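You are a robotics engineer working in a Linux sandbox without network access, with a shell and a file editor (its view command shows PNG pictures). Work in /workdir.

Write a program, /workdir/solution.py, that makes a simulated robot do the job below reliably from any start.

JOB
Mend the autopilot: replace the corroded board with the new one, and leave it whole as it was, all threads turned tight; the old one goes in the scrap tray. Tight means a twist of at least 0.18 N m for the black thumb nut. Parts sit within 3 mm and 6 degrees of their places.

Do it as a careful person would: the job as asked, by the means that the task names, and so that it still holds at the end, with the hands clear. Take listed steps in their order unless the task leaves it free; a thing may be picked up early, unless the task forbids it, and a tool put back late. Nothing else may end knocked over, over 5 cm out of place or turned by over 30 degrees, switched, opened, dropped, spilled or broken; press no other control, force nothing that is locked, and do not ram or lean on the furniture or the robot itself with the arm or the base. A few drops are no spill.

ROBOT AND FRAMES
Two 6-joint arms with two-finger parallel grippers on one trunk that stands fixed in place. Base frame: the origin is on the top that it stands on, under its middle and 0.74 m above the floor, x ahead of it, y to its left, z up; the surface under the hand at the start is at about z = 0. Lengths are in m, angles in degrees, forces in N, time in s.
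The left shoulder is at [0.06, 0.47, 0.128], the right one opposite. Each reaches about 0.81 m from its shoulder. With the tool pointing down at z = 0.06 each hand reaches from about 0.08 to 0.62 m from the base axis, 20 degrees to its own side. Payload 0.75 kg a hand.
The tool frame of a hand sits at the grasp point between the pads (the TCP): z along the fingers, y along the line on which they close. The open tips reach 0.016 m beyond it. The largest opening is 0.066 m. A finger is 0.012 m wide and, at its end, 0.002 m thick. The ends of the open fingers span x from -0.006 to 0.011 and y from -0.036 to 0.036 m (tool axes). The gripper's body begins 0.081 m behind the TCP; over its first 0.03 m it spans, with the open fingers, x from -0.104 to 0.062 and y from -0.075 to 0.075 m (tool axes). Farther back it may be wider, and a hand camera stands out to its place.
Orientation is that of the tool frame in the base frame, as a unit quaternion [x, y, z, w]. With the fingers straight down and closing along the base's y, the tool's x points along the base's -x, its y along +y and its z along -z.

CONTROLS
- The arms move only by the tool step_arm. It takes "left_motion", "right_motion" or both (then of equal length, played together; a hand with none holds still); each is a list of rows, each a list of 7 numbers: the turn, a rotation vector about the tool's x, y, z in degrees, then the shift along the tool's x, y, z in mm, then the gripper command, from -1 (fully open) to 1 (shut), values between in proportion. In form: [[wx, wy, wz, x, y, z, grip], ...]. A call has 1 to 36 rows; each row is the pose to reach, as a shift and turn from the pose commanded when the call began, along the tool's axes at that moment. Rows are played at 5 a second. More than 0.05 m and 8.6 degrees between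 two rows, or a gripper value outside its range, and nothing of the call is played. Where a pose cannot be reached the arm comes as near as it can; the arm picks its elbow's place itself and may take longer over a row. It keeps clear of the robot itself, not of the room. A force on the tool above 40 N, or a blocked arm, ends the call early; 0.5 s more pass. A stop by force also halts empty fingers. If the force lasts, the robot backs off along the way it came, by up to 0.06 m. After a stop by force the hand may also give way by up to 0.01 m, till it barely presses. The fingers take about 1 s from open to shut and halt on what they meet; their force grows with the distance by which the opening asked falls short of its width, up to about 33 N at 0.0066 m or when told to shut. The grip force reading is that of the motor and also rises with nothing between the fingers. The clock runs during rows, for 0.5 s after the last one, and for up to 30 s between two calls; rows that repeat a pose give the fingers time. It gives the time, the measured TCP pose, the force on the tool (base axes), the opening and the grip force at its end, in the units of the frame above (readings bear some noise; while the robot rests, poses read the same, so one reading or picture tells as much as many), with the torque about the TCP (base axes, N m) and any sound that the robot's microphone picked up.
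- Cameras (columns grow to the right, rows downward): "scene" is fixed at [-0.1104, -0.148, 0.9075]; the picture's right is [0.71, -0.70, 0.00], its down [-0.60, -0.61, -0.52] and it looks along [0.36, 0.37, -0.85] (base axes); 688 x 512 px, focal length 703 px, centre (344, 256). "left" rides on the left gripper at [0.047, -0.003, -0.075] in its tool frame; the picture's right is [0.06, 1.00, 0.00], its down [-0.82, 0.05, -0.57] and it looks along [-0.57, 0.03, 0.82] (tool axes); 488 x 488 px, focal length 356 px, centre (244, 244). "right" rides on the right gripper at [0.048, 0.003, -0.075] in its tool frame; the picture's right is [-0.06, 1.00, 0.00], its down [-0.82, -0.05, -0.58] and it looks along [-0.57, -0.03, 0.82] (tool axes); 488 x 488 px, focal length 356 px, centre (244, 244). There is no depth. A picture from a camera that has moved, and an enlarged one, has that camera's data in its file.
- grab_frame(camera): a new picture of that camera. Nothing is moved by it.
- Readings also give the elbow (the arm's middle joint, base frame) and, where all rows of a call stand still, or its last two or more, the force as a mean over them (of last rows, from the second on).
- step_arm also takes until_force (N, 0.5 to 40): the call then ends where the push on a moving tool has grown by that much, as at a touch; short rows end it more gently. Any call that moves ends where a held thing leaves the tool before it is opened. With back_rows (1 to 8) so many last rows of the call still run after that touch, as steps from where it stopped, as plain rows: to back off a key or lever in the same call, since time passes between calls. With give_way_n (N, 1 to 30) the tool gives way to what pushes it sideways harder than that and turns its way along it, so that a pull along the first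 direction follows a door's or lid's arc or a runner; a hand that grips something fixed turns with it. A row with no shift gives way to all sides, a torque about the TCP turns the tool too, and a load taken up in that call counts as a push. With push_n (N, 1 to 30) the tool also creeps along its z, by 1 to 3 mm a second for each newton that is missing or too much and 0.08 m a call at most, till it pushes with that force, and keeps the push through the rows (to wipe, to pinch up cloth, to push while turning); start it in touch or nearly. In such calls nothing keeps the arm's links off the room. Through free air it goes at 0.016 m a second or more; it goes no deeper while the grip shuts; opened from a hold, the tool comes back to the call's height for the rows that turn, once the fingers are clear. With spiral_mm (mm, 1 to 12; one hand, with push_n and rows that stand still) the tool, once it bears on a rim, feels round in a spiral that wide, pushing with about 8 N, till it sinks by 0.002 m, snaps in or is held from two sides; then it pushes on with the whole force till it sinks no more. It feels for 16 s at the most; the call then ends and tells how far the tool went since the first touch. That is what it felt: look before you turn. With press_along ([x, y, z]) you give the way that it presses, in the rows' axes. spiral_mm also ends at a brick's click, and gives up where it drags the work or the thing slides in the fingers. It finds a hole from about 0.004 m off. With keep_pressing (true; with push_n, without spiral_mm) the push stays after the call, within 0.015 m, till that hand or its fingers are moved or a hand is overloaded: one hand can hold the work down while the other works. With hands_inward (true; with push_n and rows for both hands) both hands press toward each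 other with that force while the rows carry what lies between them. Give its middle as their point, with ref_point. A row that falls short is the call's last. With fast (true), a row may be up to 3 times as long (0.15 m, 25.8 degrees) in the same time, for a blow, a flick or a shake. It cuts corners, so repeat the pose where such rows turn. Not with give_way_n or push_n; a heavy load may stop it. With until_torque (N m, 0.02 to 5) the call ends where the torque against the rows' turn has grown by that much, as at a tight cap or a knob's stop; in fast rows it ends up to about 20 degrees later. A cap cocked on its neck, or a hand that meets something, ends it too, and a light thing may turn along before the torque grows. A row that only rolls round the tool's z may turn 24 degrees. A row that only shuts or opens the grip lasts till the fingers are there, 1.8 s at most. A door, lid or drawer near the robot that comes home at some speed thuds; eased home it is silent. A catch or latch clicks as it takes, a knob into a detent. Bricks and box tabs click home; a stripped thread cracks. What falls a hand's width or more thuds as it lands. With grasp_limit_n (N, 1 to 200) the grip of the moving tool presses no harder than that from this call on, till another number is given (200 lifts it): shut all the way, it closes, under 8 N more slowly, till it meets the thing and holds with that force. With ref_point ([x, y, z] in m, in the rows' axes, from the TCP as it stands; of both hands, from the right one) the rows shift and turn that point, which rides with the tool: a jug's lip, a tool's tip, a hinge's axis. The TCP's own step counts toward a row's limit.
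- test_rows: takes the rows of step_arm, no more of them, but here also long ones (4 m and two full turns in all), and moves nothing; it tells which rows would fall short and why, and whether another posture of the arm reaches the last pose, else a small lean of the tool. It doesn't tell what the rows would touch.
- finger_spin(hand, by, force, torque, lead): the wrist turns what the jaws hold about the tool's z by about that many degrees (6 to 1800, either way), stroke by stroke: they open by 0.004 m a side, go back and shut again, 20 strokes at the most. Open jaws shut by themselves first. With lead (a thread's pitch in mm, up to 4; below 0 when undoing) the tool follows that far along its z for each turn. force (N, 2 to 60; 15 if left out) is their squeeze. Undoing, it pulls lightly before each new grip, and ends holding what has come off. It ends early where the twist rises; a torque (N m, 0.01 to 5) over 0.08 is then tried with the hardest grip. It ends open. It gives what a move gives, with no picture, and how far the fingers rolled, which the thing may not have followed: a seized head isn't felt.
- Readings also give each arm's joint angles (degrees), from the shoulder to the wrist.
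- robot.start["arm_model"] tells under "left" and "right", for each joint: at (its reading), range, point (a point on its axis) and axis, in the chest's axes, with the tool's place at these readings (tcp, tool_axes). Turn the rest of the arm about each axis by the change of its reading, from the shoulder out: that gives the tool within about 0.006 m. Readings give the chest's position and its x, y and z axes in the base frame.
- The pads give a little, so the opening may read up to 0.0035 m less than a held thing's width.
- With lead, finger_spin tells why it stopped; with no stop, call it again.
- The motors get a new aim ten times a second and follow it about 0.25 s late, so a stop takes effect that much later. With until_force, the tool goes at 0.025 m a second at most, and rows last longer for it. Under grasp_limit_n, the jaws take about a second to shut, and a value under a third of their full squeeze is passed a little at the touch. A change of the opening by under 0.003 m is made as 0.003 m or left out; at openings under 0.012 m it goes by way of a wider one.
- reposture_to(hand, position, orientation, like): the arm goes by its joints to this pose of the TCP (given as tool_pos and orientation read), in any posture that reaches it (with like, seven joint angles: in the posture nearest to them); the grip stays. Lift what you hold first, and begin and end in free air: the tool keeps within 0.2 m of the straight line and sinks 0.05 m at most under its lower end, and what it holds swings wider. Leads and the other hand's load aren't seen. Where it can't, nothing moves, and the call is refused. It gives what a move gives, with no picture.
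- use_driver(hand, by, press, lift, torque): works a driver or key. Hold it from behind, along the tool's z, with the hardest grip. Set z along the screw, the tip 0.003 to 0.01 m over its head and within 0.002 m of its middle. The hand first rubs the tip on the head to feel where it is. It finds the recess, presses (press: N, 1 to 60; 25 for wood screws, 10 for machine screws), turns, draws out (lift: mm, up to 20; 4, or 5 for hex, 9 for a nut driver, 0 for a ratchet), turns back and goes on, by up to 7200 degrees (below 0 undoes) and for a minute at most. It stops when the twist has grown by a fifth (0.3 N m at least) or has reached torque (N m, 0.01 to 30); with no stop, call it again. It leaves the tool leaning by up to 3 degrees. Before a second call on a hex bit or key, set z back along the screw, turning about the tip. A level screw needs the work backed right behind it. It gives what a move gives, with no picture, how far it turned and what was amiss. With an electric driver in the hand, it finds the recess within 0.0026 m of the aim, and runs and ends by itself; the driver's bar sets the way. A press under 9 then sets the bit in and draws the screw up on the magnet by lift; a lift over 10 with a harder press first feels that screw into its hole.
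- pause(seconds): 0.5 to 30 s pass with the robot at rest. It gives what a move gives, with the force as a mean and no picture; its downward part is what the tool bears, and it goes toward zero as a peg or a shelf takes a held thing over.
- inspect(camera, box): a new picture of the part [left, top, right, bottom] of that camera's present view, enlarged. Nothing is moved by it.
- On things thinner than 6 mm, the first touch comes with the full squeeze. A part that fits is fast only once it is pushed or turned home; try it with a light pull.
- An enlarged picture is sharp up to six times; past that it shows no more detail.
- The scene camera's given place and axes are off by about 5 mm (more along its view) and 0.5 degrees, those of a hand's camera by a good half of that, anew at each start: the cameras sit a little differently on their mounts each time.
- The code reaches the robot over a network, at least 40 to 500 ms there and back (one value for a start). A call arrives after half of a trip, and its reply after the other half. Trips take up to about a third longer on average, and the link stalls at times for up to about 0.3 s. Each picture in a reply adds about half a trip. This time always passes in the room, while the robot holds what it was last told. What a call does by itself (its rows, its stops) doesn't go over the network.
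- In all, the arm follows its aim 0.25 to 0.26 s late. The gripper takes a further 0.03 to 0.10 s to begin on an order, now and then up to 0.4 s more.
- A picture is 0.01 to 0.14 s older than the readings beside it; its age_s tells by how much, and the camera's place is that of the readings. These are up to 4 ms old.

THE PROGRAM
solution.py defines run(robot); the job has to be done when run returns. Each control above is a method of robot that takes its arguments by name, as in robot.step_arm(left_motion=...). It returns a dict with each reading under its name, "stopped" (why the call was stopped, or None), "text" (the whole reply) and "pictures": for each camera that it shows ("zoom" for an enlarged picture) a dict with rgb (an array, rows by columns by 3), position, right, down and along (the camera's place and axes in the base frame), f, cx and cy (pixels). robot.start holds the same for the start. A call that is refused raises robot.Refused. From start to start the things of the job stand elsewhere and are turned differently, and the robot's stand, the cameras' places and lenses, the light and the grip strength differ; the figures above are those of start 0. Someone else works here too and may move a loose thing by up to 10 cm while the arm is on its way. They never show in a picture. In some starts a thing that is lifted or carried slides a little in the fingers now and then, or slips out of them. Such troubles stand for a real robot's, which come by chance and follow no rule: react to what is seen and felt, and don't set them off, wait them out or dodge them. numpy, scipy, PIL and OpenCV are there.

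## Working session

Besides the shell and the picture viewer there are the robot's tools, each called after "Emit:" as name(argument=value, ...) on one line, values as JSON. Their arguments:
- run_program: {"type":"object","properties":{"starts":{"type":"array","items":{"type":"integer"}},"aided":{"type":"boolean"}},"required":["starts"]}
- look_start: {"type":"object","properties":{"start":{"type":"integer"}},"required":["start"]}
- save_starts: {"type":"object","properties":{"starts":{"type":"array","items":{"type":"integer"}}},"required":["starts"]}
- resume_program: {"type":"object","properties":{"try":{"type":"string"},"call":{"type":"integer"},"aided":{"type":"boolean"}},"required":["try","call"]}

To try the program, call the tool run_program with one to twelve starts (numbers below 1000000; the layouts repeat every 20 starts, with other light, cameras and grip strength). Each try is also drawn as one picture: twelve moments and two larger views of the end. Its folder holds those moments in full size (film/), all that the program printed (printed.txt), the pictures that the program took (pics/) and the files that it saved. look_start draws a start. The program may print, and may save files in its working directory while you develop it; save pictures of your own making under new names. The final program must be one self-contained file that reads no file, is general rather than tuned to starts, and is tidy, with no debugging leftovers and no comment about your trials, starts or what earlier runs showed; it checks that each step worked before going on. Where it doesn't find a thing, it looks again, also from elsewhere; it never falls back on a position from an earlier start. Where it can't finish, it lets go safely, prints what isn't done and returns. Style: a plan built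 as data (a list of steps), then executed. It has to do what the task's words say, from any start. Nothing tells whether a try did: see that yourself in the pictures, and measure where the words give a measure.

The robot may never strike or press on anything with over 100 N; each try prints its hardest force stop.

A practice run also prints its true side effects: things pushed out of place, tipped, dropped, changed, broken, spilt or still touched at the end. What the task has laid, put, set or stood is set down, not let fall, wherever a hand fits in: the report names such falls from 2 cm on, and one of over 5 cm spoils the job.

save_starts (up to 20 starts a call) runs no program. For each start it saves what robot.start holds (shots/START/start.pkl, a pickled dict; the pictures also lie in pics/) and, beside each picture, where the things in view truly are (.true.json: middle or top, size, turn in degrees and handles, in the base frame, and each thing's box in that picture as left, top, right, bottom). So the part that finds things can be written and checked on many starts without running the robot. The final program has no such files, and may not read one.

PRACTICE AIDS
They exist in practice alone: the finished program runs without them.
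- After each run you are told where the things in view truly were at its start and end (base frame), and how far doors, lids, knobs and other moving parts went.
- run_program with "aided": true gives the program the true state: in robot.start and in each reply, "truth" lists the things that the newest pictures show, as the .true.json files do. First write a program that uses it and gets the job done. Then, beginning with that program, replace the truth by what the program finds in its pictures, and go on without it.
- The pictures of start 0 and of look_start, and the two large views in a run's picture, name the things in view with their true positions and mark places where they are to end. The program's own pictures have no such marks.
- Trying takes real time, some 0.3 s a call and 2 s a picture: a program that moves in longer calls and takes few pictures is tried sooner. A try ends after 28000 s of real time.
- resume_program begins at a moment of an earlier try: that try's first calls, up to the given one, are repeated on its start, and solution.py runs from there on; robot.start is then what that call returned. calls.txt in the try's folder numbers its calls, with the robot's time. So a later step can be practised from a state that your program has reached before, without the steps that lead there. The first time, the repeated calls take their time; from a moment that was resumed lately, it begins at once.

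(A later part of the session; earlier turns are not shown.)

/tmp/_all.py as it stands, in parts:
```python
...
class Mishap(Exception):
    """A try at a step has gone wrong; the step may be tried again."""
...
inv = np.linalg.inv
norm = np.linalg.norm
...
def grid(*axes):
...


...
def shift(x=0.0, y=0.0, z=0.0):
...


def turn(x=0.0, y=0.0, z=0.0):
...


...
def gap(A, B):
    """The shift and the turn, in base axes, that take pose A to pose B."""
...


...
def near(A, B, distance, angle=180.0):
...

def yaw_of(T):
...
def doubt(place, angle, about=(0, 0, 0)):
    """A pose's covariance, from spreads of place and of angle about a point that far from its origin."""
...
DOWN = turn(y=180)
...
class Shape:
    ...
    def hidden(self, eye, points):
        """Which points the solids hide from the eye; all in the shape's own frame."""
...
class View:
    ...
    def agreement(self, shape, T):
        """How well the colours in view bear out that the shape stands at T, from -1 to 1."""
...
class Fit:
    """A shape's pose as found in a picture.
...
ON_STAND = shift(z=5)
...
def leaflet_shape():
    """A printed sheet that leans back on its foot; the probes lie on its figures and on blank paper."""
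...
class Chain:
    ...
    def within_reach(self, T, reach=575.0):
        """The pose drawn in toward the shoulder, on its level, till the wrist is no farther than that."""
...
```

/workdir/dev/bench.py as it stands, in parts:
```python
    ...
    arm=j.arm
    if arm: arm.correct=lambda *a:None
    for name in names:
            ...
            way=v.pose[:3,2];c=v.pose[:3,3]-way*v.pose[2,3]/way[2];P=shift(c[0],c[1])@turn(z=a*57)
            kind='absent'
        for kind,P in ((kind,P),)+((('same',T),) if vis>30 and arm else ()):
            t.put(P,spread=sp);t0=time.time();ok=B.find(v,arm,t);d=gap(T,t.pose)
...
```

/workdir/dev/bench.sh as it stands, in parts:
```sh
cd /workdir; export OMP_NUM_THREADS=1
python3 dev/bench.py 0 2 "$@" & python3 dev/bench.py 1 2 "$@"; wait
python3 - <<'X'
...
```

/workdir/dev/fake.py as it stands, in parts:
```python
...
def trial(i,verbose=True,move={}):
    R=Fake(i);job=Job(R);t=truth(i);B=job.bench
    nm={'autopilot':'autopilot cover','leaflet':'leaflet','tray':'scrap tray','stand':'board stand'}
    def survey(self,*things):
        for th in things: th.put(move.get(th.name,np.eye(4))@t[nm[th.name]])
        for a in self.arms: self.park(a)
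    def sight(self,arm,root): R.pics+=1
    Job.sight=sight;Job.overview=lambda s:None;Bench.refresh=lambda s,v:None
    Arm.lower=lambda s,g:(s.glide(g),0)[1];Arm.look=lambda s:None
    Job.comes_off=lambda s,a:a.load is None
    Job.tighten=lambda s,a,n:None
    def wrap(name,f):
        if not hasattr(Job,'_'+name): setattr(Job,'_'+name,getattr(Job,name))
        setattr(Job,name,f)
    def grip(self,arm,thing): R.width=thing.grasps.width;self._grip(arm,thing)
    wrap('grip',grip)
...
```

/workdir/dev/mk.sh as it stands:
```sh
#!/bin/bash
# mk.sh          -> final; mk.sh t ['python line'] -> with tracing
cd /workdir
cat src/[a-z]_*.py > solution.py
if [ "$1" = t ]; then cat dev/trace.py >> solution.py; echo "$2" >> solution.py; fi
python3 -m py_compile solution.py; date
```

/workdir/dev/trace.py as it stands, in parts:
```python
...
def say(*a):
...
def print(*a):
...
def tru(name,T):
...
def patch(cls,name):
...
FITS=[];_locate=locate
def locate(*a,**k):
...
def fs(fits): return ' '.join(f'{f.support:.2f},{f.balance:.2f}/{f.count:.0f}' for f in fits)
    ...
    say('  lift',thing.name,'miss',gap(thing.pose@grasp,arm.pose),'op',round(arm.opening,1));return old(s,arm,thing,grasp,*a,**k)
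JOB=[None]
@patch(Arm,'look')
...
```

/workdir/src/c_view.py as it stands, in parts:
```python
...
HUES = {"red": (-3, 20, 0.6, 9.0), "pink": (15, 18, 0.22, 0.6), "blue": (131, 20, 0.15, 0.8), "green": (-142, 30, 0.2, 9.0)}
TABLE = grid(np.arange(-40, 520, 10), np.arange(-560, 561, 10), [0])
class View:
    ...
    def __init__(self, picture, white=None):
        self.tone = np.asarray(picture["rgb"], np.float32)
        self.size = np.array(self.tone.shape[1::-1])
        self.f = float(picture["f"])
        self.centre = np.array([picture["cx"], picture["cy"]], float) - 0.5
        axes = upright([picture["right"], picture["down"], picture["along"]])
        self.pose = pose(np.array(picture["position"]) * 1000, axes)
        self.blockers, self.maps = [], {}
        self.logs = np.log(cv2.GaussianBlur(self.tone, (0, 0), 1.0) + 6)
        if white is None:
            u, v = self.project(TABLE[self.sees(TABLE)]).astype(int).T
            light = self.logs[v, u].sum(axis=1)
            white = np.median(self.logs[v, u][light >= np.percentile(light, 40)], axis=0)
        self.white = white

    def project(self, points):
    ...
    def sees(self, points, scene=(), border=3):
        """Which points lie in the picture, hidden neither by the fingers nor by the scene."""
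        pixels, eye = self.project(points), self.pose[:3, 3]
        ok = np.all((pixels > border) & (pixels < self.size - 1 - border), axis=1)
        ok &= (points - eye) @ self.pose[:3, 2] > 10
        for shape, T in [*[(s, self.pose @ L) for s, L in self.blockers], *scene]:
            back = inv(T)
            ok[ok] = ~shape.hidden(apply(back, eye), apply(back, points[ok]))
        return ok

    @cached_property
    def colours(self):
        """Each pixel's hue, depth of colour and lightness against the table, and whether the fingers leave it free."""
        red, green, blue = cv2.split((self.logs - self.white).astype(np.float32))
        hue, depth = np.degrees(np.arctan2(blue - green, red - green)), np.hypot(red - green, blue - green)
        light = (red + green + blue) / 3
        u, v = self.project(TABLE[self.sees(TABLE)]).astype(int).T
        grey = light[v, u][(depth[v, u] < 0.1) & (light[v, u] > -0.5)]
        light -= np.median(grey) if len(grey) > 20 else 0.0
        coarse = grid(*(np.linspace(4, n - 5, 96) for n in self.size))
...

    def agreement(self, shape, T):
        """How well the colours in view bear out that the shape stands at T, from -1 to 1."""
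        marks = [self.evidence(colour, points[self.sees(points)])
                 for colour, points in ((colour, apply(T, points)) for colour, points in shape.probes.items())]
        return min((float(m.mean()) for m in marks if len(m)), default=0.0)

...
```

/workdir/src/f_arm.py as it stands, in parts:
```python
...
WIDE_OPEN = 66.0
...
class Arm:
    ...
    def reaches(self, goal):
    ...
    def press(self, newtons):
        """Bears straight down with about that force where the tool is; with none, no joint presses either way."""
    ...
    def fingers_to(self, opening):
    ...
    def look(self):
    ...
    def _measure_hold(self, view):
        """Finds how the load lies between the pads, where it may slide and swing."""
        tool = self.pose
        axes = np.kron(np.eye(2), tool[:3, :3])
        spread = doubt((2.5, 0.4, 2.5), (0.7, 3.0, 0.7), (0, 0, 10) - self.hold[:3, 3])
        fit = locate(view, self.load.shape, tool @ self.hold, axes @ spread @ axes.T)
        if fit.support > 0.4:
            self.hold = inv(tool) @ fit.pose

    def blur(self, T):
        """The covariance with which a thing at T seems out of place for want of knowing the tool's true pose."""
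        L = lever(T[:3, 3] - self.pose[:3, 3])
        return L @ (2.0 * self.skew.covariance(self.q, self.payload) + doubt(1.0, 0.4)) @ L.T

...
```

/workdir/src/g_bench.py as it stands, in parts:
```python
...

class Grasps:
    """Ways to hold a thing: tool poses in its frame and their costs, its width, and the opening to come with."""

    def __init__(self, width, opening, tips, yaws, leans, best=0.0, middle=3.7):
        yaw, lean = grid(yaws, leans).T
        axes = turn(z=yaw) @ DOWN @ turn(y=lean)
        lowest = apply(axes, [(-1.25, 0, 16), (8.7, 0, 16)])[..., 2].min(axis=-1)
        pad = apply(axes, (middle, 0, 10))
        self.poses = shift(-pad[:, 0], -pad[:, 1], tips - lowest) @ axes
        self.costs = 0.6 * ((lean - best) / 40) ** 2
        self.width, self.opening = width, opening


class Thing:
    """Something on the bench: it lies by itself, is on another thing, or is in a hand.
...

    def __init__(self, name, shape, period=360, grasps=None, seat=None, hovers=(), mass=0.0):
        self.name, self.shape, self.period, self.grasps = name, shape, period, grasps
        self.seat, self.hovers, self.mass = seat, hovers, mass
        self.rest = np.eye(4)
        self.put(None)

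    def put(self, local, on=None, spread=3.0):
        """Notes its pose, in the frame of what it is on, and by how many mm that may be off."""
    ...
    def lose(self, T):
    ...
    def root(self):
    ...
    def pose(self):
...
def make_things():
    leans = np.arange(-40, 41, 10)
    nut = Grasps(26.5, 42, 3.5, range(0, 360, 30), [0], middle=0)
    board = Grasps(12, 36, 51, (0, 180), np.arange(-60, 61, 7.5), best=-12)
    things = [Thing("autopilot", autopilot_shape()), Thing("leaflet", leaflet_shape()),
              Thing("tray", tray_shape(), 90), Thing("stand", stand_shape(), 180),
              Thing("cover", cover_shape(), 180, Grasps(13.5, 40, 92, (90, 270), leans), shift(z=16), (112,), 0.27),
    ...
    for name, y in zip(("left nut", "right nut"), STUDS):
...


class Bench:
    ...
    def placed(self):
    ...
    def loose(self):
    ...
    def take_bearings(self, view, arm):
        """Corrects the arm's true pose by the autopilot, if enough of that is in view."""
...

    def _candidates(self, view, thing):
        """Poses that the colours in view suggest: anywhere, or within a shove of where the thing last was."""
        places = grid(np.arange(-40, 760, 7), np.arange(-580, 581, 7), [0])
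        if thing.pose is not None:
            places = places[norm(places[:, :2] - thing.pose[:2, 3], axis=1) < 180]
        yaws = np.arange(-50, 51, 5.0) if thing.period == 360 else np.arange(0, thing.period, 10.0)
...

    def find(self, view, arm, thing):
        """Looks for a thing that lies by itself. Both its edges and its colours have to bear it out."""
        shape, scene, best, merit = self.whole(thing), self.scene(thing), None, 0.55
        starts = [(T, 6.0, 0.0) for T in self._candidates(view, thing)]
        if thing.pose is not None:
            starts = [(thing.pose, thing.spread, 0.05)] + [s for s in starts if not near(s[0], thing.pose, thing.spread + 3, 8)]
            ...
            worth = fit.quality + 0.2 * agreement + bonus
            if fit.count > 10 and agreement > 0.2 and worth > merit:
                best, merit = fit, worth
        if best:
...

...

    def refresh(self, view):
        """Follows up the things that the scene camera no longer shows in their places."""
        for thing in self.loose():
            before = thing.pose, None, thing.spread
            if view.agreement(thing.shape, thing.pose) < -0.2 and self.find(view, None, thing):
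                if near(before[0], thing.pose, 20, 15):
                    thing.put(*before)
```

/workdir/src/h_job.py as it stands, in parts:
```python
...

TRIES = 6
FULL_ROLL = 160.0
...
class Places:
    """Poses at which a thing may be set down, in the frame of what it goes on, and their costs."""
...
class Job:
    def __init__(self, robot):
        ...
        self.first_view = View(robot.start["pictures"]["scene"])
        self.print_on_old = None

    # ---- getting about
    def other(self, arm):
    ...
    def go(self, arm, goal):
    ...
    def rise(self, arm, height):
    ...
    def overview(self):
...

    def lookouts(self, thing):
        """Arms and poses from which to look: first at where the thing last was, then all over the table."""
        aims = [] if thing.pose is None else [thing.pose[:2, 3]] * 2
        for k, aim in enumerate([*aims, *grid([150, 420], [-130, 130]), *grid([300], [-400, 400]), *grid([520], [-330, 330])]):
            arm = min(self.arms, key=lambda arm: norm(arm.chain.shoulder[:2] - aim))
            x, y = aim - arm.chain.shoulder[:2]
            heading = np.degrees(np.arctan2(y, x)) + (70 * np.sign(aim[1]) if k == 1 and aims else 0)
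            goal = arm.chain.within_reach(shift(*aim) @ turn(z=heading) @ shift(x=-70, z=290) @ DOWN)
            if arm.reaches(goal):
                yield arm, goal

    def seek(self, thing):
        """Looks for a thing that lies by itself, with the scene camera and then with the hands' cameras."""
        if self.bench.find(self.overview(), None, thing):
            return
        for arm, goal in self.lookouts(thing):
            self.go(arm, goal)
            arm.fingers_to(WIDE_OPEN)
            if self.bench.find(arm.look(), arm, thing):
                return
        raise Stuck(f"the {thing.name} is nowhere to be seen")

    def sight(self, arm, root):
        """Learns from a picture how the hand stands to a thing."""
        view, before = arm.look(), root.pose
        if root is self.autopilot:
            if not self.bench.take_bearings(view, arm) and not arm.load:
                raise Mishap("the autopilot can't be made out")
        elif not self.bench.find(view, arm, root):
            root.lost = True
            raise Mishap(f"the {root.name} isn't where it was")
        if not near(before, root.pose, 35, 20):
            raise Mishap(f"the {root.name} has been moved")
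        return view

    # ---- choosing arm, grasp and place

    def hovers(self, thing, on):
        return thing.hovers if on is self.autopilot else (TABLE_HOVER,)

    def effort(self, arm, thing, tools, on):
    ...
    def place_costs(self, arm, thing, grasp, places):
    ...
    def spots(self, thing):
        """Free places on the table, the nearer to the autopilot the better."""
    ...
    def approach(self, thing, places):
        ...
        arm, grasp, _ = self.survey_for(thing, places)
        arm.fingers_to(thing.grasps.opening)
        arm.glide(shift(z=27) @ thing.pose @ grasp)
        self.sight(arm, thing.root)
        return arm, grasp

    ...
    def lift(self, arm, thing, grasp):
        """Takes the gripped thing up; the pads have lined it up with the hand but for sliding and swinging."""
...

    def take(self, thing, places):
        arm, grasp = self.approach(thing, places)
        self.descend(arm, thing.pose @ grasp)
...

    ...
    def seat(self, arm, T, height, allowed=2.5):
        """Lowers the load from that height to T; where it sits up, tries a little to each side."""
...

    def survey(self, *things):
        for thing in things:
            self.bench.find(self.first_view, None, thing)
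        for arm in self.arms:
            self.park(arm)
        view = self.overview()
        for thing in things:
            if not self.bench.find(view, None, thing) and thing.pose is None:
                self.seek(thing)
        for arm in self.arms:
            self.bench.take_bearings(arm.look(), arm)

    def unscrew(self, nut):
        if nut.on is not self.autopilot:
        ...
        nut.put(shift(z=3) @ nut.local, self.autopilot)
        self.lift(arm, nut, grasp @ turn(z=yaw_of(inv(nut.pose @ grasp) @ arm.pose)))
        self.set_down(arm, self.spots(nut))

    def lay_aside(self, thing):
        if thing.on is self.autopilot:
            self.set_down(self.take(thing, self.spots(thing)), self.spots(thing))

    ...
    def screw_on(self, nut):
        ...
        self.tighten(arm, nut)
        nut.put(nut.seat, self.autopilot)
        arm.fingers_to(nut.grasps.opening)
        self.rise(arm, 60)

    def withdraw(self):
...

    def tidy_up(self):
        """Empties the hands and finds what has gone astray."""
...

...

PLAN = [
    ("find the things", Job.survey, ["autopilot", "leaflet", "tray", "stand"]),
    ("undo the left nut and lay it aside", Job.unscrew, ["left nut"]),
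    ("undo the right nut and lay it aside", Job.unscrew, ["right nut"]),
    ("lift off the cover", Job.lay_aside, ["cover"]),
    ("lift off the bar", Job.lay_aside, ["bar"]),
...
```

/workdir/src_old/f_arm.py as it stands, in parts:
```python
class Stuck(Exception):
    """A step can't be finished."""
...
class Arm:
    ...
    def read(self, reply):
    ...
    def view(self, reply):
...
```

```bash
cd /workdir; cp -r src /tmp/src_019; python3 - <<'E'
p='src/c_view.py';s=open(p).read()
s=s.replace("""        self.blockers, self.maps = [], {}
""","""        self.blockers, self.maps, self.free = [], {}, np.ones(self.size[::-1] + 2, bool)
""")
a=s.index("    @cached_property\n    def colours");b=s.index("    def agreement")
s=s[:a]+'''    def mask(self, scene):
        """From now on, colours count only where neither the fingers nor the things of the scene are."""
        coarse = grid(*(np.linspace(4, n - 5, 96) for n in self.size))
        rays = np.c_[(coarse - self.centre) / self.f, np.ones(len(coarse))] @ self.pose[:3, :3].T
        free = self.sees(self.pose[:3, 3] + rays * self.pose[2, 3] / np.maximum(-rays[:, 2:], 0.1), scene)
        self.free = np.pad(cv2.resize(free.reshape(96, 96).T.astype(np.float32), tuple(map(int, self.size))) > 0.9, 1)

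    @cached_property
    def colours(self):
        """Each pixel's hue, depth of colour, lightness and warmth, all against the table."""
        red, green, blue = cv2.split((self.logs - self.white).astype(np.float32))
        hue, depth = np.degrees(np.arctan2(blue - green, red - green)), np.hypot(red - green, blue - green)
        light = (red + green + blue) / 3
        u, v = self.project(TABLE[self.sees(TABLE)]).astype(int).T
        grey = light[v, u][(depth[v, u] < 0.1) & (light[v, u] > -0.5)]
        return hue, depth, light - (np.median(grey) if len(grey) > 20 else 0.0), red - blue

    def evidence(self, colour, points):
        """Per point: 1 where it shows the colour, -1 where it shows bare table, 0 where it may be hidden."""
        if colour not in self.maps:
            hue, depth, light, warmth = self.colours
            cream = (np.minimum(light, 0.25) + 3 * warmth > 0.33) & (light > -0.15) & (depth < 0.2)
            bare = (depth < 0.12) & (light > -0.45) & ~cream
            if colour in HUES:
                middle, width, least, most = HUES[colour]
                match = (np.abs(hue - middle) < width) & (depth > least) & (depth < most)
            else:
                match = {"black": (light < -0.6) & (depth < 0.16), "ink": light < -0.15, "cream": cream, "grey": bare}[colour]
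            self.maps[colour] = np.pad(np.where(match, 1, -1 * bare), 1).astype(np.int8)
        u, v = np.moveaxis(np.clip(self.project(points) + 1.5, 0, self.size + 1).astype(np.int32), -1, 0)
        return self.maps[colour][v, u] * self.free[v, u]

'''+s[b:]
open(p,'w').write(s)
p='src/g_bench.py';s=open(p).read()
s=s.replace("""        starts = [(T, 6.0, 0.0) for T in self._candidates(view, thing)]
""","""        view.mask(scene)
        starts = [(T, 6.0, 0.0) for T in self._candidates(view, thing)]
""")
s=s.replace("""            if fit.count > 10 and agreement > 0.2 and worth > merit:""","""            if fit.count > 10 and (agreement > 0.2 or fit.quality > 0.7) and worth > merit:""")
open(p,'w').write(s)
p='dev/bench.py';s=open(p).read()
s=s.replace("    if arm: arm.correct=lambda *a:None","""    if arm:
        if not B.take_bearings(v,arm):
            for t in B.loose():
                if norm(t.pose[:2,3]-arm.pose[:2,3])<110 and t.name!='leaflet': B.find(v,arm,t);break
        arm.correct=lambda *a:None""")
s=s.replace("kind='absent'","kind='absent'\n            if not(0<c[0]<600 and abs(c[1])<500): continue")
open(p,'w').write(s)
E
time bash dev/bench.sh 3
```

```text
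bar hand absent {'none': 24}
bar hand same {'right': 19, 'none': 1}
bar hand shove big {'none': 4, 'right': 14, 'WRONG': 1}
bar hand shove little {'none': 3}
bar scene shove big {'right': 18, 'none': 5}
bar scene shove little {'right': 2}
cover hand absent {'none': 43}
cover hand same {'right': 25, 'none': 3}
cover hand shove big {'none': 7, 'right': 12, 'WRONG': 3}
cover hand shove little {'none': 14}
cover scene shove big {'right': 29, 'none': 3}
nut hand absent {'none': 173}
nut hand same {'right': 27}
nut hand shove big {'right': 45}
nut hand shove little {'right': 5, 'none': 5, 'WRONG': 1}
nut scene shove big {'none': 11, 'right': 64, 'WRONG': 2}
nut scene shove little {'right': 12, 'none': 5}
stand hand absent {'none': 100}
stand hand same {'right': 37, 'WRONG': 4, 'none': 3}
stand hand shove big {'right': 29, 'none': 8, 'WRONG': 6}
stand hand shove little {'none': 14, 'WRONG': 1, 'right': 1}
stand scene shove big {'right': 51, 'none': 5, 'WRONG': 1}
stand scene shove little {'none': 2}
tray hand absent {'none': 107}
tray hand same {'right': 41}
tray hand shove big {'right': 32, 'none': 4}
tray hand shove little {'right': 3, 'none': 14}
tray scene shove big {'right': 56, 'none': 3}
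019_start21 130 left cover same 32 none [0. 0. 0.] 0.12
019_start21 130 left stand shove 13 WRONG [-44.   3.  -1.] 0.32
019_start26 7 left stand shove 44 WRONG [ -5. -23.   0.] 0.24
019_start26 7 left stand same 44 WRONG [ -5. -23.   0.] 0.22
019_start26 58 scene stand shove 56 WRONG [-14. -29. -22.] 0.26
019_start26 114 left stand same 30 none [0. 0. 0.] 0.12
019_start26 185 right bar shove 49 WRONG [15. 69.  0.] 0.16
019_start28 113 right stand shove 39 WRONG [  9.  18. -88.] 0.33
019_start28 166 right cover same 34 none [0. 0. 0.] 0.09
019_start29 15 left stand same 64 none [ 0.  0. -0.] 0.08
019_start29 135 left cover shove 153 WRONG [  5. -69.  90.] 0.26
019_start29 135 left stand shove 110 WRONG [ 11. -24.  -3.] 0.4
019_start29 135 left stand same 110 WRONG [ 11. -24.  -3.] 0.46
019_start29 212 left cover shove 68 WRONG [-37. -93.  52.] 0.34
019_start31 171 right cover shove 121 WRONG [45. 43. 89.] 0.57
019_start39 175 scene left nut shove 15 WRONG [-93.  26.   1.] 0.14
018_start27 170 right bar same 49 none [0. 0. 0.] 0.32
019_start21 187 left right nut shove 11 WRONG [-28. -88.   0.] 0.07
019_start21 187 left cover same 74 none [0. 0. 0.] 0.13
019_start26 12 left stand same 73 none [0. 0. 0.] 0.43
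019_start26 128 left stand shove 113 WRONG [ -6. -23.  -3.] 0.45
019_start26 128 left stand same 113 WRONG [ -6. -23.  -3.] 0.48
019_start29 8 right stand shove 127 WRONG [ 11. -23.  -2.] 0.48
019_start29 8 right stand same 127 WRONG [ 11. -23.  -2.] 0.42
019_start33 238 left stand shove 31 WRONG [  2.  -1. -18.] 0.17
real	4m35.316s
user	8m35.495s
sys	0m8.190s
```

```bash
cd /workdir; python3 - <<'E'
p='src/h_job.py';s=open(p).read()
def rep(a,b):
    global s
    assert s.count(a)==1,(s.count(a),a)
    s=s.replace(a,b)
def between(a,b,new):
    global s
    i=s.index(a);j=s.index(b,i);s=s[:i]+new+s[j:]
rep("TRIES = 6","TRIES = 8")
rep("        self.print_on_old = None\n","        self.print_on_old, self.searches = None, 0\n")
between("    def lookouts","    # ---- choosing arm",'''    def lookouts(self, thing):
        """Arms and poses from which to look, and how far from the thing's last place: near it first, then all over."""
        close = [] if thing.pose is None else [thing.pose[:2, 3]] * 3
        wide = [*grid([150, 420], [-130, 130]), *grid([300], [-400, 400]), *grid([520], [-330, 330])]
        for k, aim in enumerate(close + wide):
            arm = min(self.arms, key=lambda arm: norm(arm.chain.shoulder[:2] - aim))
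            x, y = aim - arm.chain.shoulder[:2]
            heading = np.degrees(np.arctan2(y, x)) + ((0, 65, -65)[(k + self.searches) % 3] if k < len(close) else 0)
            goal = arm.chain.within_reach(shift(*aim) @ turn(z=heading) @ shift(x=-70, z=290) @ DOWN)
            if arm.reaches(goal):
                yield arm, goal, SHOVE if k < len(close) else np.inf

    def seek(self, thing):
        """Looks for a thing that lies by itself, with the hands' cameras and at last with the scene camera."""
        lookouts = list(self.lookouts(thing))
        self.searches += 1
        for arm, goal, reach in lookouts:
            self.go(arm, goal)
            if not arm.load:
                arm.fingers_to(WIDE_OPEN)
            view = arm.look()
            if self.autopilot.pose is not None and thing is not self.autopilot:
                self.bench.take_bearings(view, arm)
            if self.bench.find(view, arm, thing, reach):
                return True
        self.withdraw()
        return self.bench.find(self.overview(), None, thing, np.inf)

    def sight(self, arm, root):
        """Learns from a picture how the hand stands to a thing."""
        view, before = arm.look(), root.pose
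        if root is self.autopilot:
            if not self.bench.take_bearings(view, arm) and not arm.load:
                raise Mishap("the autopilot can't be made out")
        elif not self.bench.find(view, arm, root) or not near(before, root.pose, 35, 20):
            root.lose(before)
            raise Mishap(f"the {root.name} isn't where it was")
        return view

''')
rep('''    def take(self, thing, places):
        arm, grasp''','''    def holder(self, thing):
        return next((arm for arm in self.arms if arm.load is thing), None)

    def take(self, thing, places):
        if self.holder(thing):
            return self.holder(thing)
        arm, grasp''')
rep('''        arm.fingers_to(thing.grasps.opening)
        self.rise(arm, 60)

    def set_down''','''        self.draw_back(arm, thing)

    def draw_back(self, arm, thing):
        """Opens the hand, lifts it off the thing and sees that this has stayed in its place."""
        arm.fingers_to(thing.grasps.opening)
        self.rise(arm, 60)
        arm.fingers_to(WIDE_OPEN)
        view = self.sight(arm, thing.root)
        if thing.on:
            self.bench.check_seat(view, thing)

    def set_down''')
rep('''        nut.put(nut.seat, self.autopilot)
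        arm.fingers_to(nut.grasps.opening)
        self.rise(arm, 60)
''','''        nut.put(nut.seat, self.autopilot)
        self.draw_back(arm, nut)
''')
between("    def survey(self","    def unscrew",'''    def survey(self, *things):
        for thing in things:
            self.bench.find(self.first_view, None, thing)
        self.withdraw()
        view = self.overview()
        for thing in things:
            if not self.bench.find(view, None, thing) and thing.pose is None and not self.seek(thing) and thing.needed:
                raise Stuck(f"the {thing.name} is nowhere to be seen")
        for arm in self.arms:
            self.withdraw()
            self.bench.take_bearings(arm.look(), arm)

''')
rep('''        self.lift(arm, nut, grasp @ turn(z=yaw_of(inv(nut.pose @ grasp) @ arm.pose)))
        self.set_down(arm, self.spots(nut))
''','''        self.lift(arm, nut, grasp @ turn(z=yaw_of(inv(nut.pose @ grasp) @ arm.pose)))
''')
rep('''        if thing.on is self.autopilot:
            self.set_down(self.take(thing, self.spots''','''        if thing.on is self.autopilot or self.holder(thing):
            self.set_down(self.take(thing, self.spots''')
between("    def tidy_up","PLAN = [",'''    def put_away(self, arm):
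        """Sets the load down where it is safe: the new board on its stand, else on the table."""
        places = Places(self.bench["stand"], ON_STAND @ turn(z=[0]))
        if arm.load is not self.bench["new board"] or np.isinf(self.place_costs(arm, arm.load, inv(arm.hold), places).min()):
            places = self.spots(arm.load)
        self.set_down(arm, places)

    def recover(self, empty):
        """Brings the hands into free air, finds what has gone astray, and empties the hands if asked to."""
        for arm in self.arms:
            if arm.load:
                self.rise(arm, max(arm.load.seat[2, 3] + arm.load.hovers[0] - (arm.pose @ arm.hold)[2, 3], 0))
            elif arm.pose[2, 3] < 180:
                arm.press(0)
                arm.fingers_to(max(arm.opening, 40))
                self.rise(arm, 60)
        for thing in self.bench.loose():
            if thing.lost and not self.seek(thing):
                raise Stuck(f"the {thing.name} is nowhere to be seen")
        for arm in self.arms:
            if arm.load and empty:
                self.put_away(arm)

    def perform(self, action, names):
        for attempt in range(TRIES):
            try:
                if attempt:
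                    self.recover(empty=attempt % 2 == 0)
                elif not any(arm.load for arm in self.arms) and self.bench.loose():
                    self.bench.refresh(self.overview())
                return action(self, *(self.bench[name] for name in names))
            except Mishap as mishap:
                print(f"  {mishap}")
        raise Stuck(f"{TRIES} tries have failed")

    def give_up(self):
        for action in (lambda: self.recover(empty=True), self.withdraw):
            try:
                action()
            except (Mishap, Stuck) as trouble:
                print(f"  {trouble}")


''')
rep('''    ("undo the left nut and lay it aside", Job.unscrew, ["left nut"]),
    ("undo the right nut and lay it aside", Job.unscrew, ["right nut"]),
''','''    ("undo the left nut", Job.unscrew, ["left nut"]),
    ("lay the left nut aside", Job.lay_aside, ["left nut"]),
    ("undo the right nut", Job.unscrew, ["right nut"]),
    ("lay the right nut aside", Job.lay_aside, ["right nut"]),
''')
open(p,'w').write(s)

p='src/g_bench.py';s=open(p).read()
rep('''class Grasps:''','''SHOVE = 180.0


class Grasps:''')
rep("seat=None, hovers=(), mass=0.0):","seat=None, hovers=(), mass=0.0, needed=True):")
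rep("self.seat, self.hovers, self.mass = seat, hovers, mass","self.seat, self.hovers, self.mass, self.needed = seat, hovers, mass, needed")
rep('Thing("leaflet", leaflet_shape())','Thing("leaflet", leaflet_shape(), needed=False)')
rep('''    def _candidates(self, view, thing):
        """Poses that the colours in view suggest: anywhere, or within a shove of where the thing last was."""''','''    def check_seat(self, view, thing):
        """Measures how a thing sits on another."""
        scene = [(other.shape, other.pose) for other in self.placed() if other is not thing and not other.lost]
        fit = locate(view, thing.shape, thing.pose, doubt(3.0, 3.0), scene)
        return fit

    def _candidates(self, view, thing, reach):
        """Poses that the colours in view suggest, within reach of where the thing last was."""''')
rep("axis=1) < 180]","axis=1) < reach]")
rep("def find(self, view, arm, thing):","def find(self, view, arm, thing, reach=SHOVE):")
rep("self._candidates(view, thing)]","self._candidates(view, thing, reach)]")
between("    def refresh",'thing.put(*before)','''    def refresh(self, view):
        """Marks the things that the scene camera no longer shows in their places."""
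        for thing in self.loose():
            view.mask(self.scene(thing))
            if view.agreement(thing.shape, thing.pose) < -0.2:
                before, spread = thing.pose, thing.spread
                if self.find(view, None, thing) and near(before, thing.pose, 20, 15):
                    ''')
rep("thing.put(*before)","thing.put(before, spread=spread)")
rep("Marks the things","Follows up the things")
open(p,'w').write(s)

p='src/f_arm.py';s=open(p).read()
between("        spread = doubt((2.5, 0.4, 2.5)","    def blur",'''        best = Fit(tool @ self.hold, 0.4, 0.3)
        for slide, swing in ((2.5, 3.0), (7.0, 10.0)):
            spread = doubt((slide, 0.4, slide), (0.7, swing, 0.7), (0, 0, 10) - self.hold[:3, 3])
            fit = locate(view, self.load.shape, tool @ self.hold, axes @ spread @ axes.T)
            best = max(best, fit, key=lambda fit: fit.quality)
            if best.quality > 0.58:
                break
        self.hold = inv(tool) @ best.pose

''')
open(p,'w').write(s)

p='dev/trace.py';s=open(p).read()
rep("JOB=[None]","""@patch(Bench,'check_seat')
def _(old,s,view,thing):
    n=len(FITS);p=thing.pose;r=old(s,view,thing);say('  seat',thing.name,fs(FITS[n:]),gap(p,FITS[-1].pose),tru(thing.name,p));return r
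JOB=[None]""")
open(p,'w').write(s)
E
sed -i 's/Bench.refresh=lambda s,v:None/Bench.refresh=lambda s,v:None;Bench.check_seat=lambda *a:None/' dev/fake.py
bash dev/mk.sh t; OMP_NUM_THREADS=1 python3 dev/fake.py 3 7 | cut -c1-400
```

```text
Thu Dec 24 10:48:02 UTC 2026
3 calls 189 rows 1787 pics 44 cpu 17.1 left nut:l lean 0 y-90 e-0.8/0.4 ->(130,-60,-120) | right nut:r lean 0 y90 e-0.8/0.4 ->(160,60,-120) | cover:l lean 20 y-90 e0.0/0.9 ->(370,330,0) | bar:r lean 10 y90 e0.0/0.7 ->(310,-270,0) | old board:l lean 15 y0 e0.0/0.0 ->(0,0,15) | new board:r lean 15 y0 e0.1/0.0 | bar:r lean 10 y90 e0.0/0.0 | cover:l lean 20 y-90 e0.0/0.0 | right nut:r lean 0 y-150 e0.
7 calls 192 rows 1820 pics 44 cpu 16.4 left nut:l lean 0 y-90 e-0.7/0.6 ->(190,120,-120) | right nut:r lean 0 y90 e-0.8/0.6 ->(310,-300,120) | cover:l lean 30 y-90 e0.0/1.2 ->(400,300,0) | bar:r lean 0 y90 e0.0/1.0 ->(310,-450,-45) | old board:l lean 45 y0 e0.9/0.6 ->(0,0,30) | new board:r lean 8 y0 e0.1/0.0 | bar:r lean 0 y90 e0.0/0.0 | cover:l lean 30 y-90 e0.0/0.0 | right nut:r lean 0 y-150 e0.
```

Emit:
run_program(starts=[40,41,42,43,44,45,46,47,48,49,50,51], aided=true)

```text
start 40: the program ran to its end; ended at 817 s after 314 calls; force stops 0; side effects: none; picture: runs/020_start40/film.png
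truly, at the start (base frame, m): autopilot cover middle [0.36, 0.05, 0.07], turned -90.0 degrees; new board middle [0.283, -0.166, 0.038], turned -73.0 degrees; black thumb nut middle [0.36, 0.126, 0.112], turned -90.0 degrees; black thumb nut middle [0.36, -0.026, 0.112], turned -90.0 degrees; scrap tray top [0.276, 0.384, 0.004], turned -70.0 degrees; board stand middle [0.283, -0.166, 0.008], turned -73.0 degrees; scrap tray middle [0.276, 0.384, 0.018], turned -70.0 degrees; leaflet middle [0.602, 0.049, 0.133], turned -109.0 degrees
truly, at the end (base frame, m): autopilot cover middle [0.36, 0.05, 0.07], turned -90.0 degrees; black thumb nut middle [0.102, 0.034, 0.008], turned 116.0 degrees; black thumb nut middle [0.36, -0.026, 0.112], turned -115.0 degrees; corroded board middle [0.277, 0.384, 0.037], turned -39.0 degrees; scrap tray top [0.277, 0.384, 0.004], turned -70.0 degrees; scrap tray middle [0.277, 0.384, 0.018], turned -70.0 degrees; board stand middle [0.283, -0.165, 0.008], turned -73.0 degrees
[308]   the left nut isn't where it was
[313]   neither arm has the room and the reach to move the left nut
[313]   neither arm has the room and the reach to move the left nut
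[313]   neither arm has the room and the reach to move the left nut
[313]   neither arm has the room and the reach to move the left nut
[313]   neither arm has the room and the reach to move the left nut
[313]   neither arm has the room and the reach to move the left nut
[313]   neither arm has the room and the reach to move the left nut
[314] STOPPED 8 tries have failed

start 41: the program ran to its end; ended at 863 s after 373 calls; force stops 0; side effects: none; picture: runs/020_start41/film.png
truly, at the start (base frame, m): autopilot cover middle [0.31, 0.0, 0.07], turned -90.0 degrees; new board middle [0.241, -0.271, 0.038], turned -101.0 degrees; black thumb nut middle [0.31, 0.076, 0.112], turned -90.0 degrees; black thumb nut middle [0.31, -0.076, 0.112], turned -90.0 degrees; scrap tray top [0.133, 0.239, 0.004], turned -66.0 degrees; leaflet middle [0.52, -0.122, 0.133], turned -77.0 degrees; board stand middle [0.241, -0.271, 0.008], turned -101.0 degrees; scrap tray middle [0.133, 0.239, 0.018], turned -66.0 degrees
truly, at the end (base frame, m): autopilot cover middle [0.309, -0.001, 0.07], turned -90.0 degrees; black thumb nut middle [0.31, 0.076, 0.112], turned -72.0 degrees; black thumb nut middle [0.31, -0.076, 0.112], turned -45.0 degrees; corroded board middle [0.132, 0.24, 0.037], turned -96.0 degrees; scrap tray top [0.134, 0.238, 0.004], turned -66.0 degrees; board stand middle [0.241, -0.271, 0.008], turned -101.0 degrees; scrap tray middle [0.134, 0.238, 0.018], turned -66.0 degrees; leaflet middle [0.52, -0.122, 0.133], turned -77.0 degrees

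start 42: the program ran to its end; ended at 1063 s after 484 calls; force stops 0; side effects: none; picture: runs/020_start42/film.png
truly, at the start (base frame, m): autopilot cover middle [0.36, 0.0, 0.07], turned -90.0 degrees; new board middle [0.339, -0.262, 0.038], turned -82.0 degrees; black thumb nut middle [0.36, 0.076, 0.112], turned -90.0 degrees; black thumb nut middle [0.36, -0.076, 0.112], turned -90.0 degrees; scrap tray top [0.38, 0.313, 0.004], turned -67.0 degrees; board stand middle [0.339, -0.262, 0.008], turned -82.0 degrees; scrap tray middle [0.38, 0.313, 0.018], turned -67.0 degrees; leaflet middle [0.666, 0.103, 0.133], turned -97.0 degrees
truly, at the end (base frame, m): autopilot cover middle [0.36, -0.001, 0.07], turned -90.0 degrees; black thumb nut middle [0.36, 0.076, 0.112], turned 38.0 degrees; black thumb nut middle [0.36, -0.076, 0.112], turned -49.0 degrees; corroded board middle [0.382, 0.312, 0.037], turned -67.0 degrees; scrap tray top [0.38, 0.313, 0.004], turned -67.0 degrees; board stand middle [0.338, -0.262, 0.008], turned -82.0 degrees; scrap tray middle [0.38, 0.313, 0.018], turned -67.0 degrees
[228]   the bar won't go down into its place
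[257]   the bar won't go down into its place
[302]   the bar won't go down into its place
[338]   the cover isn't where it was

start 43: the program ran to its end; ended at 990 s after 367 calls; force stops 0; side effects: none; picture: runs/020_start43/film.png
truly, at the start (base frame, m): autopilot cover middle [0.31, 0.0, 0.07], turned -90.0 degrees; new board middle [0.175, -0.212, 0.038], turned -115.0 degrees; black thumb nut middle [0.31, 0.076, 0.112], turned -90.0 degrees; black thumb nut middle [0.31, -0.076, 0.112], turned -90.0 degrees; scrap tray top [0.153, 0.261, 0.004], turned -97.0 degrees; board stand middle [0.175, -0.212, 0.008], turned -115.0 degrees; leaflet middle [0.572, -0.051, 0.133], turned -89.0 degrees; scrap tray middle [0.153, 0.261, 0.018], turned -97.0 degrees
truly, at the end (base frame, m): autopilot cover middle [0.31, -0.001, 0.07], turned -90.0 degrees; black thumb nut middle [0.31, 0.076, 0.112], turned -72.0 degrees; black thumb nut middle [0.31, -0.076, 0.112], turned -47.0 degrees; corroded board middle [0.154, 0.26, 0.037], turned 129.0 degrees; scrap tray top [0.153, 0.26, 0.004], turned -97.0 degrees; scrap tray middle [0.153, 0.26, 0.018], turned -97.0 degrees; board stand middle [0.175, -0.212, 0.008], turned -115.0 degrees

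start 44: the program ran to its end; ended at 817 s after 353 calls; force stops 0; side effects: none; picture: runs/020_start44/film.png
truly, at the start (base frame, m): autopilot cover middle [0.36, 0.05, 0.07], turned -90.0 degrees; new board middle [0.288, -0.207, 0.038], turned -73.0 degrees; black thumb nut middle [0.36, 0.126, 0.112], turned -90.0 degrees; black thumb nut middle [0.36, -0.026, 0.112], turned -90.0 degrees; scrap tray top [0.247, 0.332, 0.004], turned -119.0 degrees; board stand middle [0.288, -0.207, 0.008], turned -73.0 degrees; scrap tray middle [0.247, 0.332, 0.018], turned -119.0 degrees; leaflet middle [0.587, 0.12, 0.133], turned -103.0 degrees
truly, at the end (base frame, m): autopilot cover middle [0.36, 0.05, 0.07], turned -90.0 degrees; black thumb nut middle [0.36, 0.126, 0.112], turned -31.0 degrees; black thumb nut middle [0.36, -0.026, 0.112], turned -81.0 degrees; corroded board middle [0.246, 0.331, 0.037], turned -44.0 degrees; scrap tray top [0.247, 0.332, 0.004], turned -119.0 degrees; scrap tray middle [0.247, 0.332, 0.018], turned -119.0 degrees; board stand middle [0.288, -0.208, 0.008], turned -73.0 degrees
[219]   the cover isn't where it was

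start 45: the program ran to its end; ended at 695 s after 263 calls; force stops 0; side effects: none; picture: runs/020_start45/film.png
truly, at the start (base frame, m): autopilot cover middle [0.36, 0.15, 0.07], turned -90.0 degrees; new board middle [0.271, -0.071, 0.038], turned -75.0 degrees; black thumb nut middle [0.36, 0.226, 0.112], turned -90.0 degrees; black thumb nut middle [0.36, 0.074, 0.112], turned -90.0 degrees; scrap tray top [0.253, 0.368, 0.004], turned -116.0 degrees; scrap tray middle [0.253, 0.368, 0.018], turned -116.0 degrees; leaflet middle [0.672, 0.186, 0.133], turned -82.0 degrees
truly, at the end (base frame, m): retaining bar middle [0.1, 0.185, 0.006], turned -89.0 degrees; autopilot cover middle [0.098, -0.209, 0.054], turned -90.0 degrees; compass board middle [0.36, 0.192, 0.053], turned -90.0 degrees; processor board middle [0.36, 0.108, 0.053], turned -90.0 degrees; new board middle [0.431, -0.039, 0.005], turned -91.0 degrees; black thumb nut middle [0.188, 0.149, 0.008], turned 100.0 degrees; black thumb nut middle [0.46, 0.332, 0.008], turned -138.0 degrees; corroded board middle [0.255, 0.368, 0.037], turned 169.0 degrees; scrap tray top [0.253, 0.367, 0.004], turned -116.0 degrees; scrap tray middle [0.253, 0.367, 0.018], turned -116.0 degrees; board stand middle [0.271, -0.069, 0.008], turned -75.0 degrees
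[192]   the new board doesn't snap in
[204]   the new board doesn't snap in
[216]   the new board isn't where it was
[225]   the new board isn't where it was
[233]   the new board isn't where it was
[241]   the new board isn't where it was
[249]   the new board isn't where it was
[257]   the new board isn't where it was
[263] STOPPED 8 tries have failed

start 46: the program ran to its end; ended at 843 s after 359 calls; force stops 0; side effects: none; picture: runs/020_start46/film.png
truly, at the start (base frame, m): autopilot cover middle [0.31, 0.0, 0.07], turned -90.0 degrees; new board middle [0.238, -0.186, 0.038], turned -120.0 degrees; black thumb nut middle [0.31, 0.076, 0.112], turned -90.0 degrees; black thumb nut middle [0.31, -0.076, 0.112], turned -90.0 degrees; scrap tray top [0.215, 0.227, 0.004], turned -79.0 degrees; board stand middle [0.238, -0.186, 0.008], turned -120.0 degrees; scrap tray middle [0.215, 0.227, 0.018], turned -79.0 degrees; leaflet middle [0.584, -0.098, 0.133], turned -95.0 degrees
truly, at the end (base frame, m): autopilot cover middle [0.31, 0.0, 0.07], turned -90.0 degrees; black thumb nut middle [0.31, 0.076, 0.112], turned -43.0 degrees; black thumb nut middle [0.31, -0.076, 0.112], turned -49.0 degrees; corroded board middle [0.216, 0.226, 0.037], turned 146.0 degrees; scrap tray top [0.215, 0.225, 0.004], turned -79.0 degrees; scrap tray middle [0.215, 0.225, 0.018], turned -79.0 degrees; board stand middle [0.237, -0.187, 0.008], turned -120.0 degrees

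start 47: the program ran to its end; ended at 941 s after 350 calls; force stops 0; side effects: none; picture: runs/020_start47/film.png
truly, at the start (base frame, m): autopilot cover middle [0.21, -0.1, 0.07], turned -90.0 degrees; new board middle [0.05, -0.274, 0.038], turned -83.0 degrees; black thumb nut middle [0.21, -0.024, 0.112], turned -90.0 degrees; black thumb nut middle [0.21, -0.176, 0.112], turned -90.0 degrees; scrap tray top [0.187, 0.279, 0.004], turned -102.0 degrees; leaflet middle [0.472, -0.099, 0.133], turned -78.0 degrees; scrap tray middle [0.187, 0.279, 0.018], turned -102.0 degrees; board stand middle [0.05, -0.274, 0.008], turned -83.0 degrees
truly, at the end (base frame, m): autopilot cover middle [0.21, -0.101, 0.07], turned -90.0 degrees; black thumb nut middle [0.21, -0.024, 0.112], turned -86.0 degrees; black thumb nut middle [0.21, -0.176, 0.112], turned -50.0 degrees; corroded board middle [0.188, 0.279, 0.037], turned -72.0 degrees; scrap tray top [0.187, 0.279, 0.004], turned -102.0 degrees; scrap tray middle [0.187, 0.279, 0.018], turned -102.0 degrees; board stand middle [0.05, -0.274, 0.008], turned -83.0 degrees; leaflet middle [0.472, -0.099, 0.133], turned -78.0 degrees

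start 48: the program ran to its end; ended at 887 s after 348 calls; force stops 0; side effects: none; picture: runs/020_start48/film.png
truly, at the start (base frame, m): autopilot cover middle [0.31, 0.0, 0.07], turned -90.0 degrees; new board middle [0.155, -0.147, 0.038], turned -71.0 degrees; black thumb nut middle [0.31, 0.076, 0.112], turned -90.0 degrees; black thumb nut middle [0.31, -0.076, 0.112], turned -90.0 degrees; scrap tray top [0.097, 0.251, 0.004], turned -95.0 degrees; board stand middle [0.155, -0.147, 0.008], turned -71.0 degrees; leaflet middle [0.583, 0.085, 0.133], turned -96.0 degrees; scrap tray middle [0.097, 0.251, 0.018], turned -95.0 degrees
truly, at the end (base frame, m): autopilot cover middle [0.309, 0.0, 0.07], turned -90.0 degrees; black thumb nut middle [0.31, 0.076, 0.112], turned -105.0 degrees; black thumb nut middle [0.31, -0.076, 0.112], turned -43.0 degrees; corroded board middle [0.1, 0.252, 0.037], turned 115.0 degrees; scrap tray top [0.097, 0.251, 0.004], turned -95.0 degrees; scrap tray middle [0.097, 0.251, 0.018], turned -95.0 degrees; board stand middle [0.155, -0.148, 0.008], turned -70.0 degrees

start 49: the program ran to its end; ended at 876 s after 345 calls; force stops 0; side effects: none; picture: runs/020_start49/film.png
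truly, at the start (base frame, m): autopilot cover middle [0.31, 0.0, 0.07], turned -90.0 degrees; new board middle [0.306, -0.288, 0.038], turned -122.0 degrees; black thumb nut middle [0.31, 0.076, 0.112], turned -90.0 degrees; black thumb nut middle [0.31, -0.076, 0.112], turned -90.0 degrees; scrap tray top [0.279, 0.352, 0.004], turned -111.0 degrees; board stand middle [0.306, -0.288, 0.008], turned -122.0 degrees; leaflet middle [0.569, 0.094, 0.133], turned -97.0 degrees; scrap tray middle [0.279, 0.352, 0.018], turned -111.0 degrees
truly, at the end (base frame, m): autopilot cover middle [0.311, 0.001, 0.07], turned -90.0 degrees; black thumb nut middle [0.31, 0.076, 0.112], turned -134.0 degrees; black thumb nut middle [0.31, -0.076, 0.112], turned -57.0 degrees; corroded board middle [0.278, 0.351, 0.037], turned -51.0 degrees; scrap tray top [0.279, 0.352, 0.004], turned -111.0 degrees; scrap tray middle [0.279, 0.352, 0.018], turned -111.0 degrees; board stand middle [0.306, -0.288, 0.008], turned -122.0 degrees

start 50: the program ran to its end; ended at 888 s after 372 calls; force stops 0; side effects: none; picture: runs/020_start50/film.png
truly, at the start (base frame, m): autopilot cover middle [0.36, 0.0, 0.07], turned -90.0 degrees; new board middle [0.32, -0.209, 0.038], turned -122.0 degrees; black thumb nut middle [0.36, 0.076, 0.112], turned -90.0 degrees; black thumb nut middle [0.36, -0.076, 0.112], turned -90.0 degrees; scrap tray top [0.337, 0.383, 0.004], turned -103.0 degrees; board stand middle [0.32, -0.209, 0.008], turned -122.0 degrees; leaflet middle [0.538, -0.008, 0.133], turned -95.0 degrees; scrap tray middle [0.337, 0.383, 0.018], turned -103.0 degrees
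truly, at the end (base frame, m): autopilot cover middle [0.36, -0.001, 0.07], turned -90.0 degrees; black thumb nut middle [0.36, 0.076, 0.112], turned -44.0 degrees; black thumb nut middle [0.36, -0.076, 0.112], turned -25.0 degrees; corroded board middle [0.341, 0.385, 0.037], turned -162.0 degrees; scrap tray top [0.338, 0.383, 0.004], turned -103.0 degrees; scrap tray middle [0.338, 0.383, 0.018], turned -103.0 degrees; board stand middle [0.319, -0.211, 0.008], turned -122.0 degrees
[207]   the bar isn't where it was

start 51: the program ran to its end; ended at 857 s after 351 calls; force stops 0; side effects: none; picture: runs/020_start51/film.png
truly, at the start (base frame, m): autopilot cover middle [0.26, -0.05, 0.07], turned -90.0 degrees; new board middle [0.167, -0.295, 0.038], turned -53.0 degrees; black thumb nut middle [0.26, 0.026, 0.112], turned -90.0 degrees; black thumb nut middle [0.26, -0.126, 0.112], turned -90.0 degrees; scrap tray top [0.259, 0.256, 0.004], turned -110.0 degrees; leaflet middle [0.53, 0.078, 0.133], turned -109.0 degrees; board stand middle [0.167, -0.295, 0.008], turned -53.0 degrees; scrap tray middle [0.259, 0.256, 0.018], turned -110.0 degrees
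truly, at the end (base frame, m): autopilot cover middle [0.26, -0.049, 0.07], turned -90.0 degrees; black thumb nut middle [0.26, 0.026, 0.112], turned -1.0 degrees; black thumb nut middle [0.26, -0.126, 0.112], turned -12.0 degrees; corroded board middle [0.259, 0.254, 0.037], turned 175.0 degrees; scrap tray top [0.26, 0.255, 0.004], turned -110.0 degrees; scrap tray middle [0.26, 0.255, 0.018], turned -110.0 degrees; board stand middle [0.166, -0.295, 0.008], turned -53.0 degrees
```

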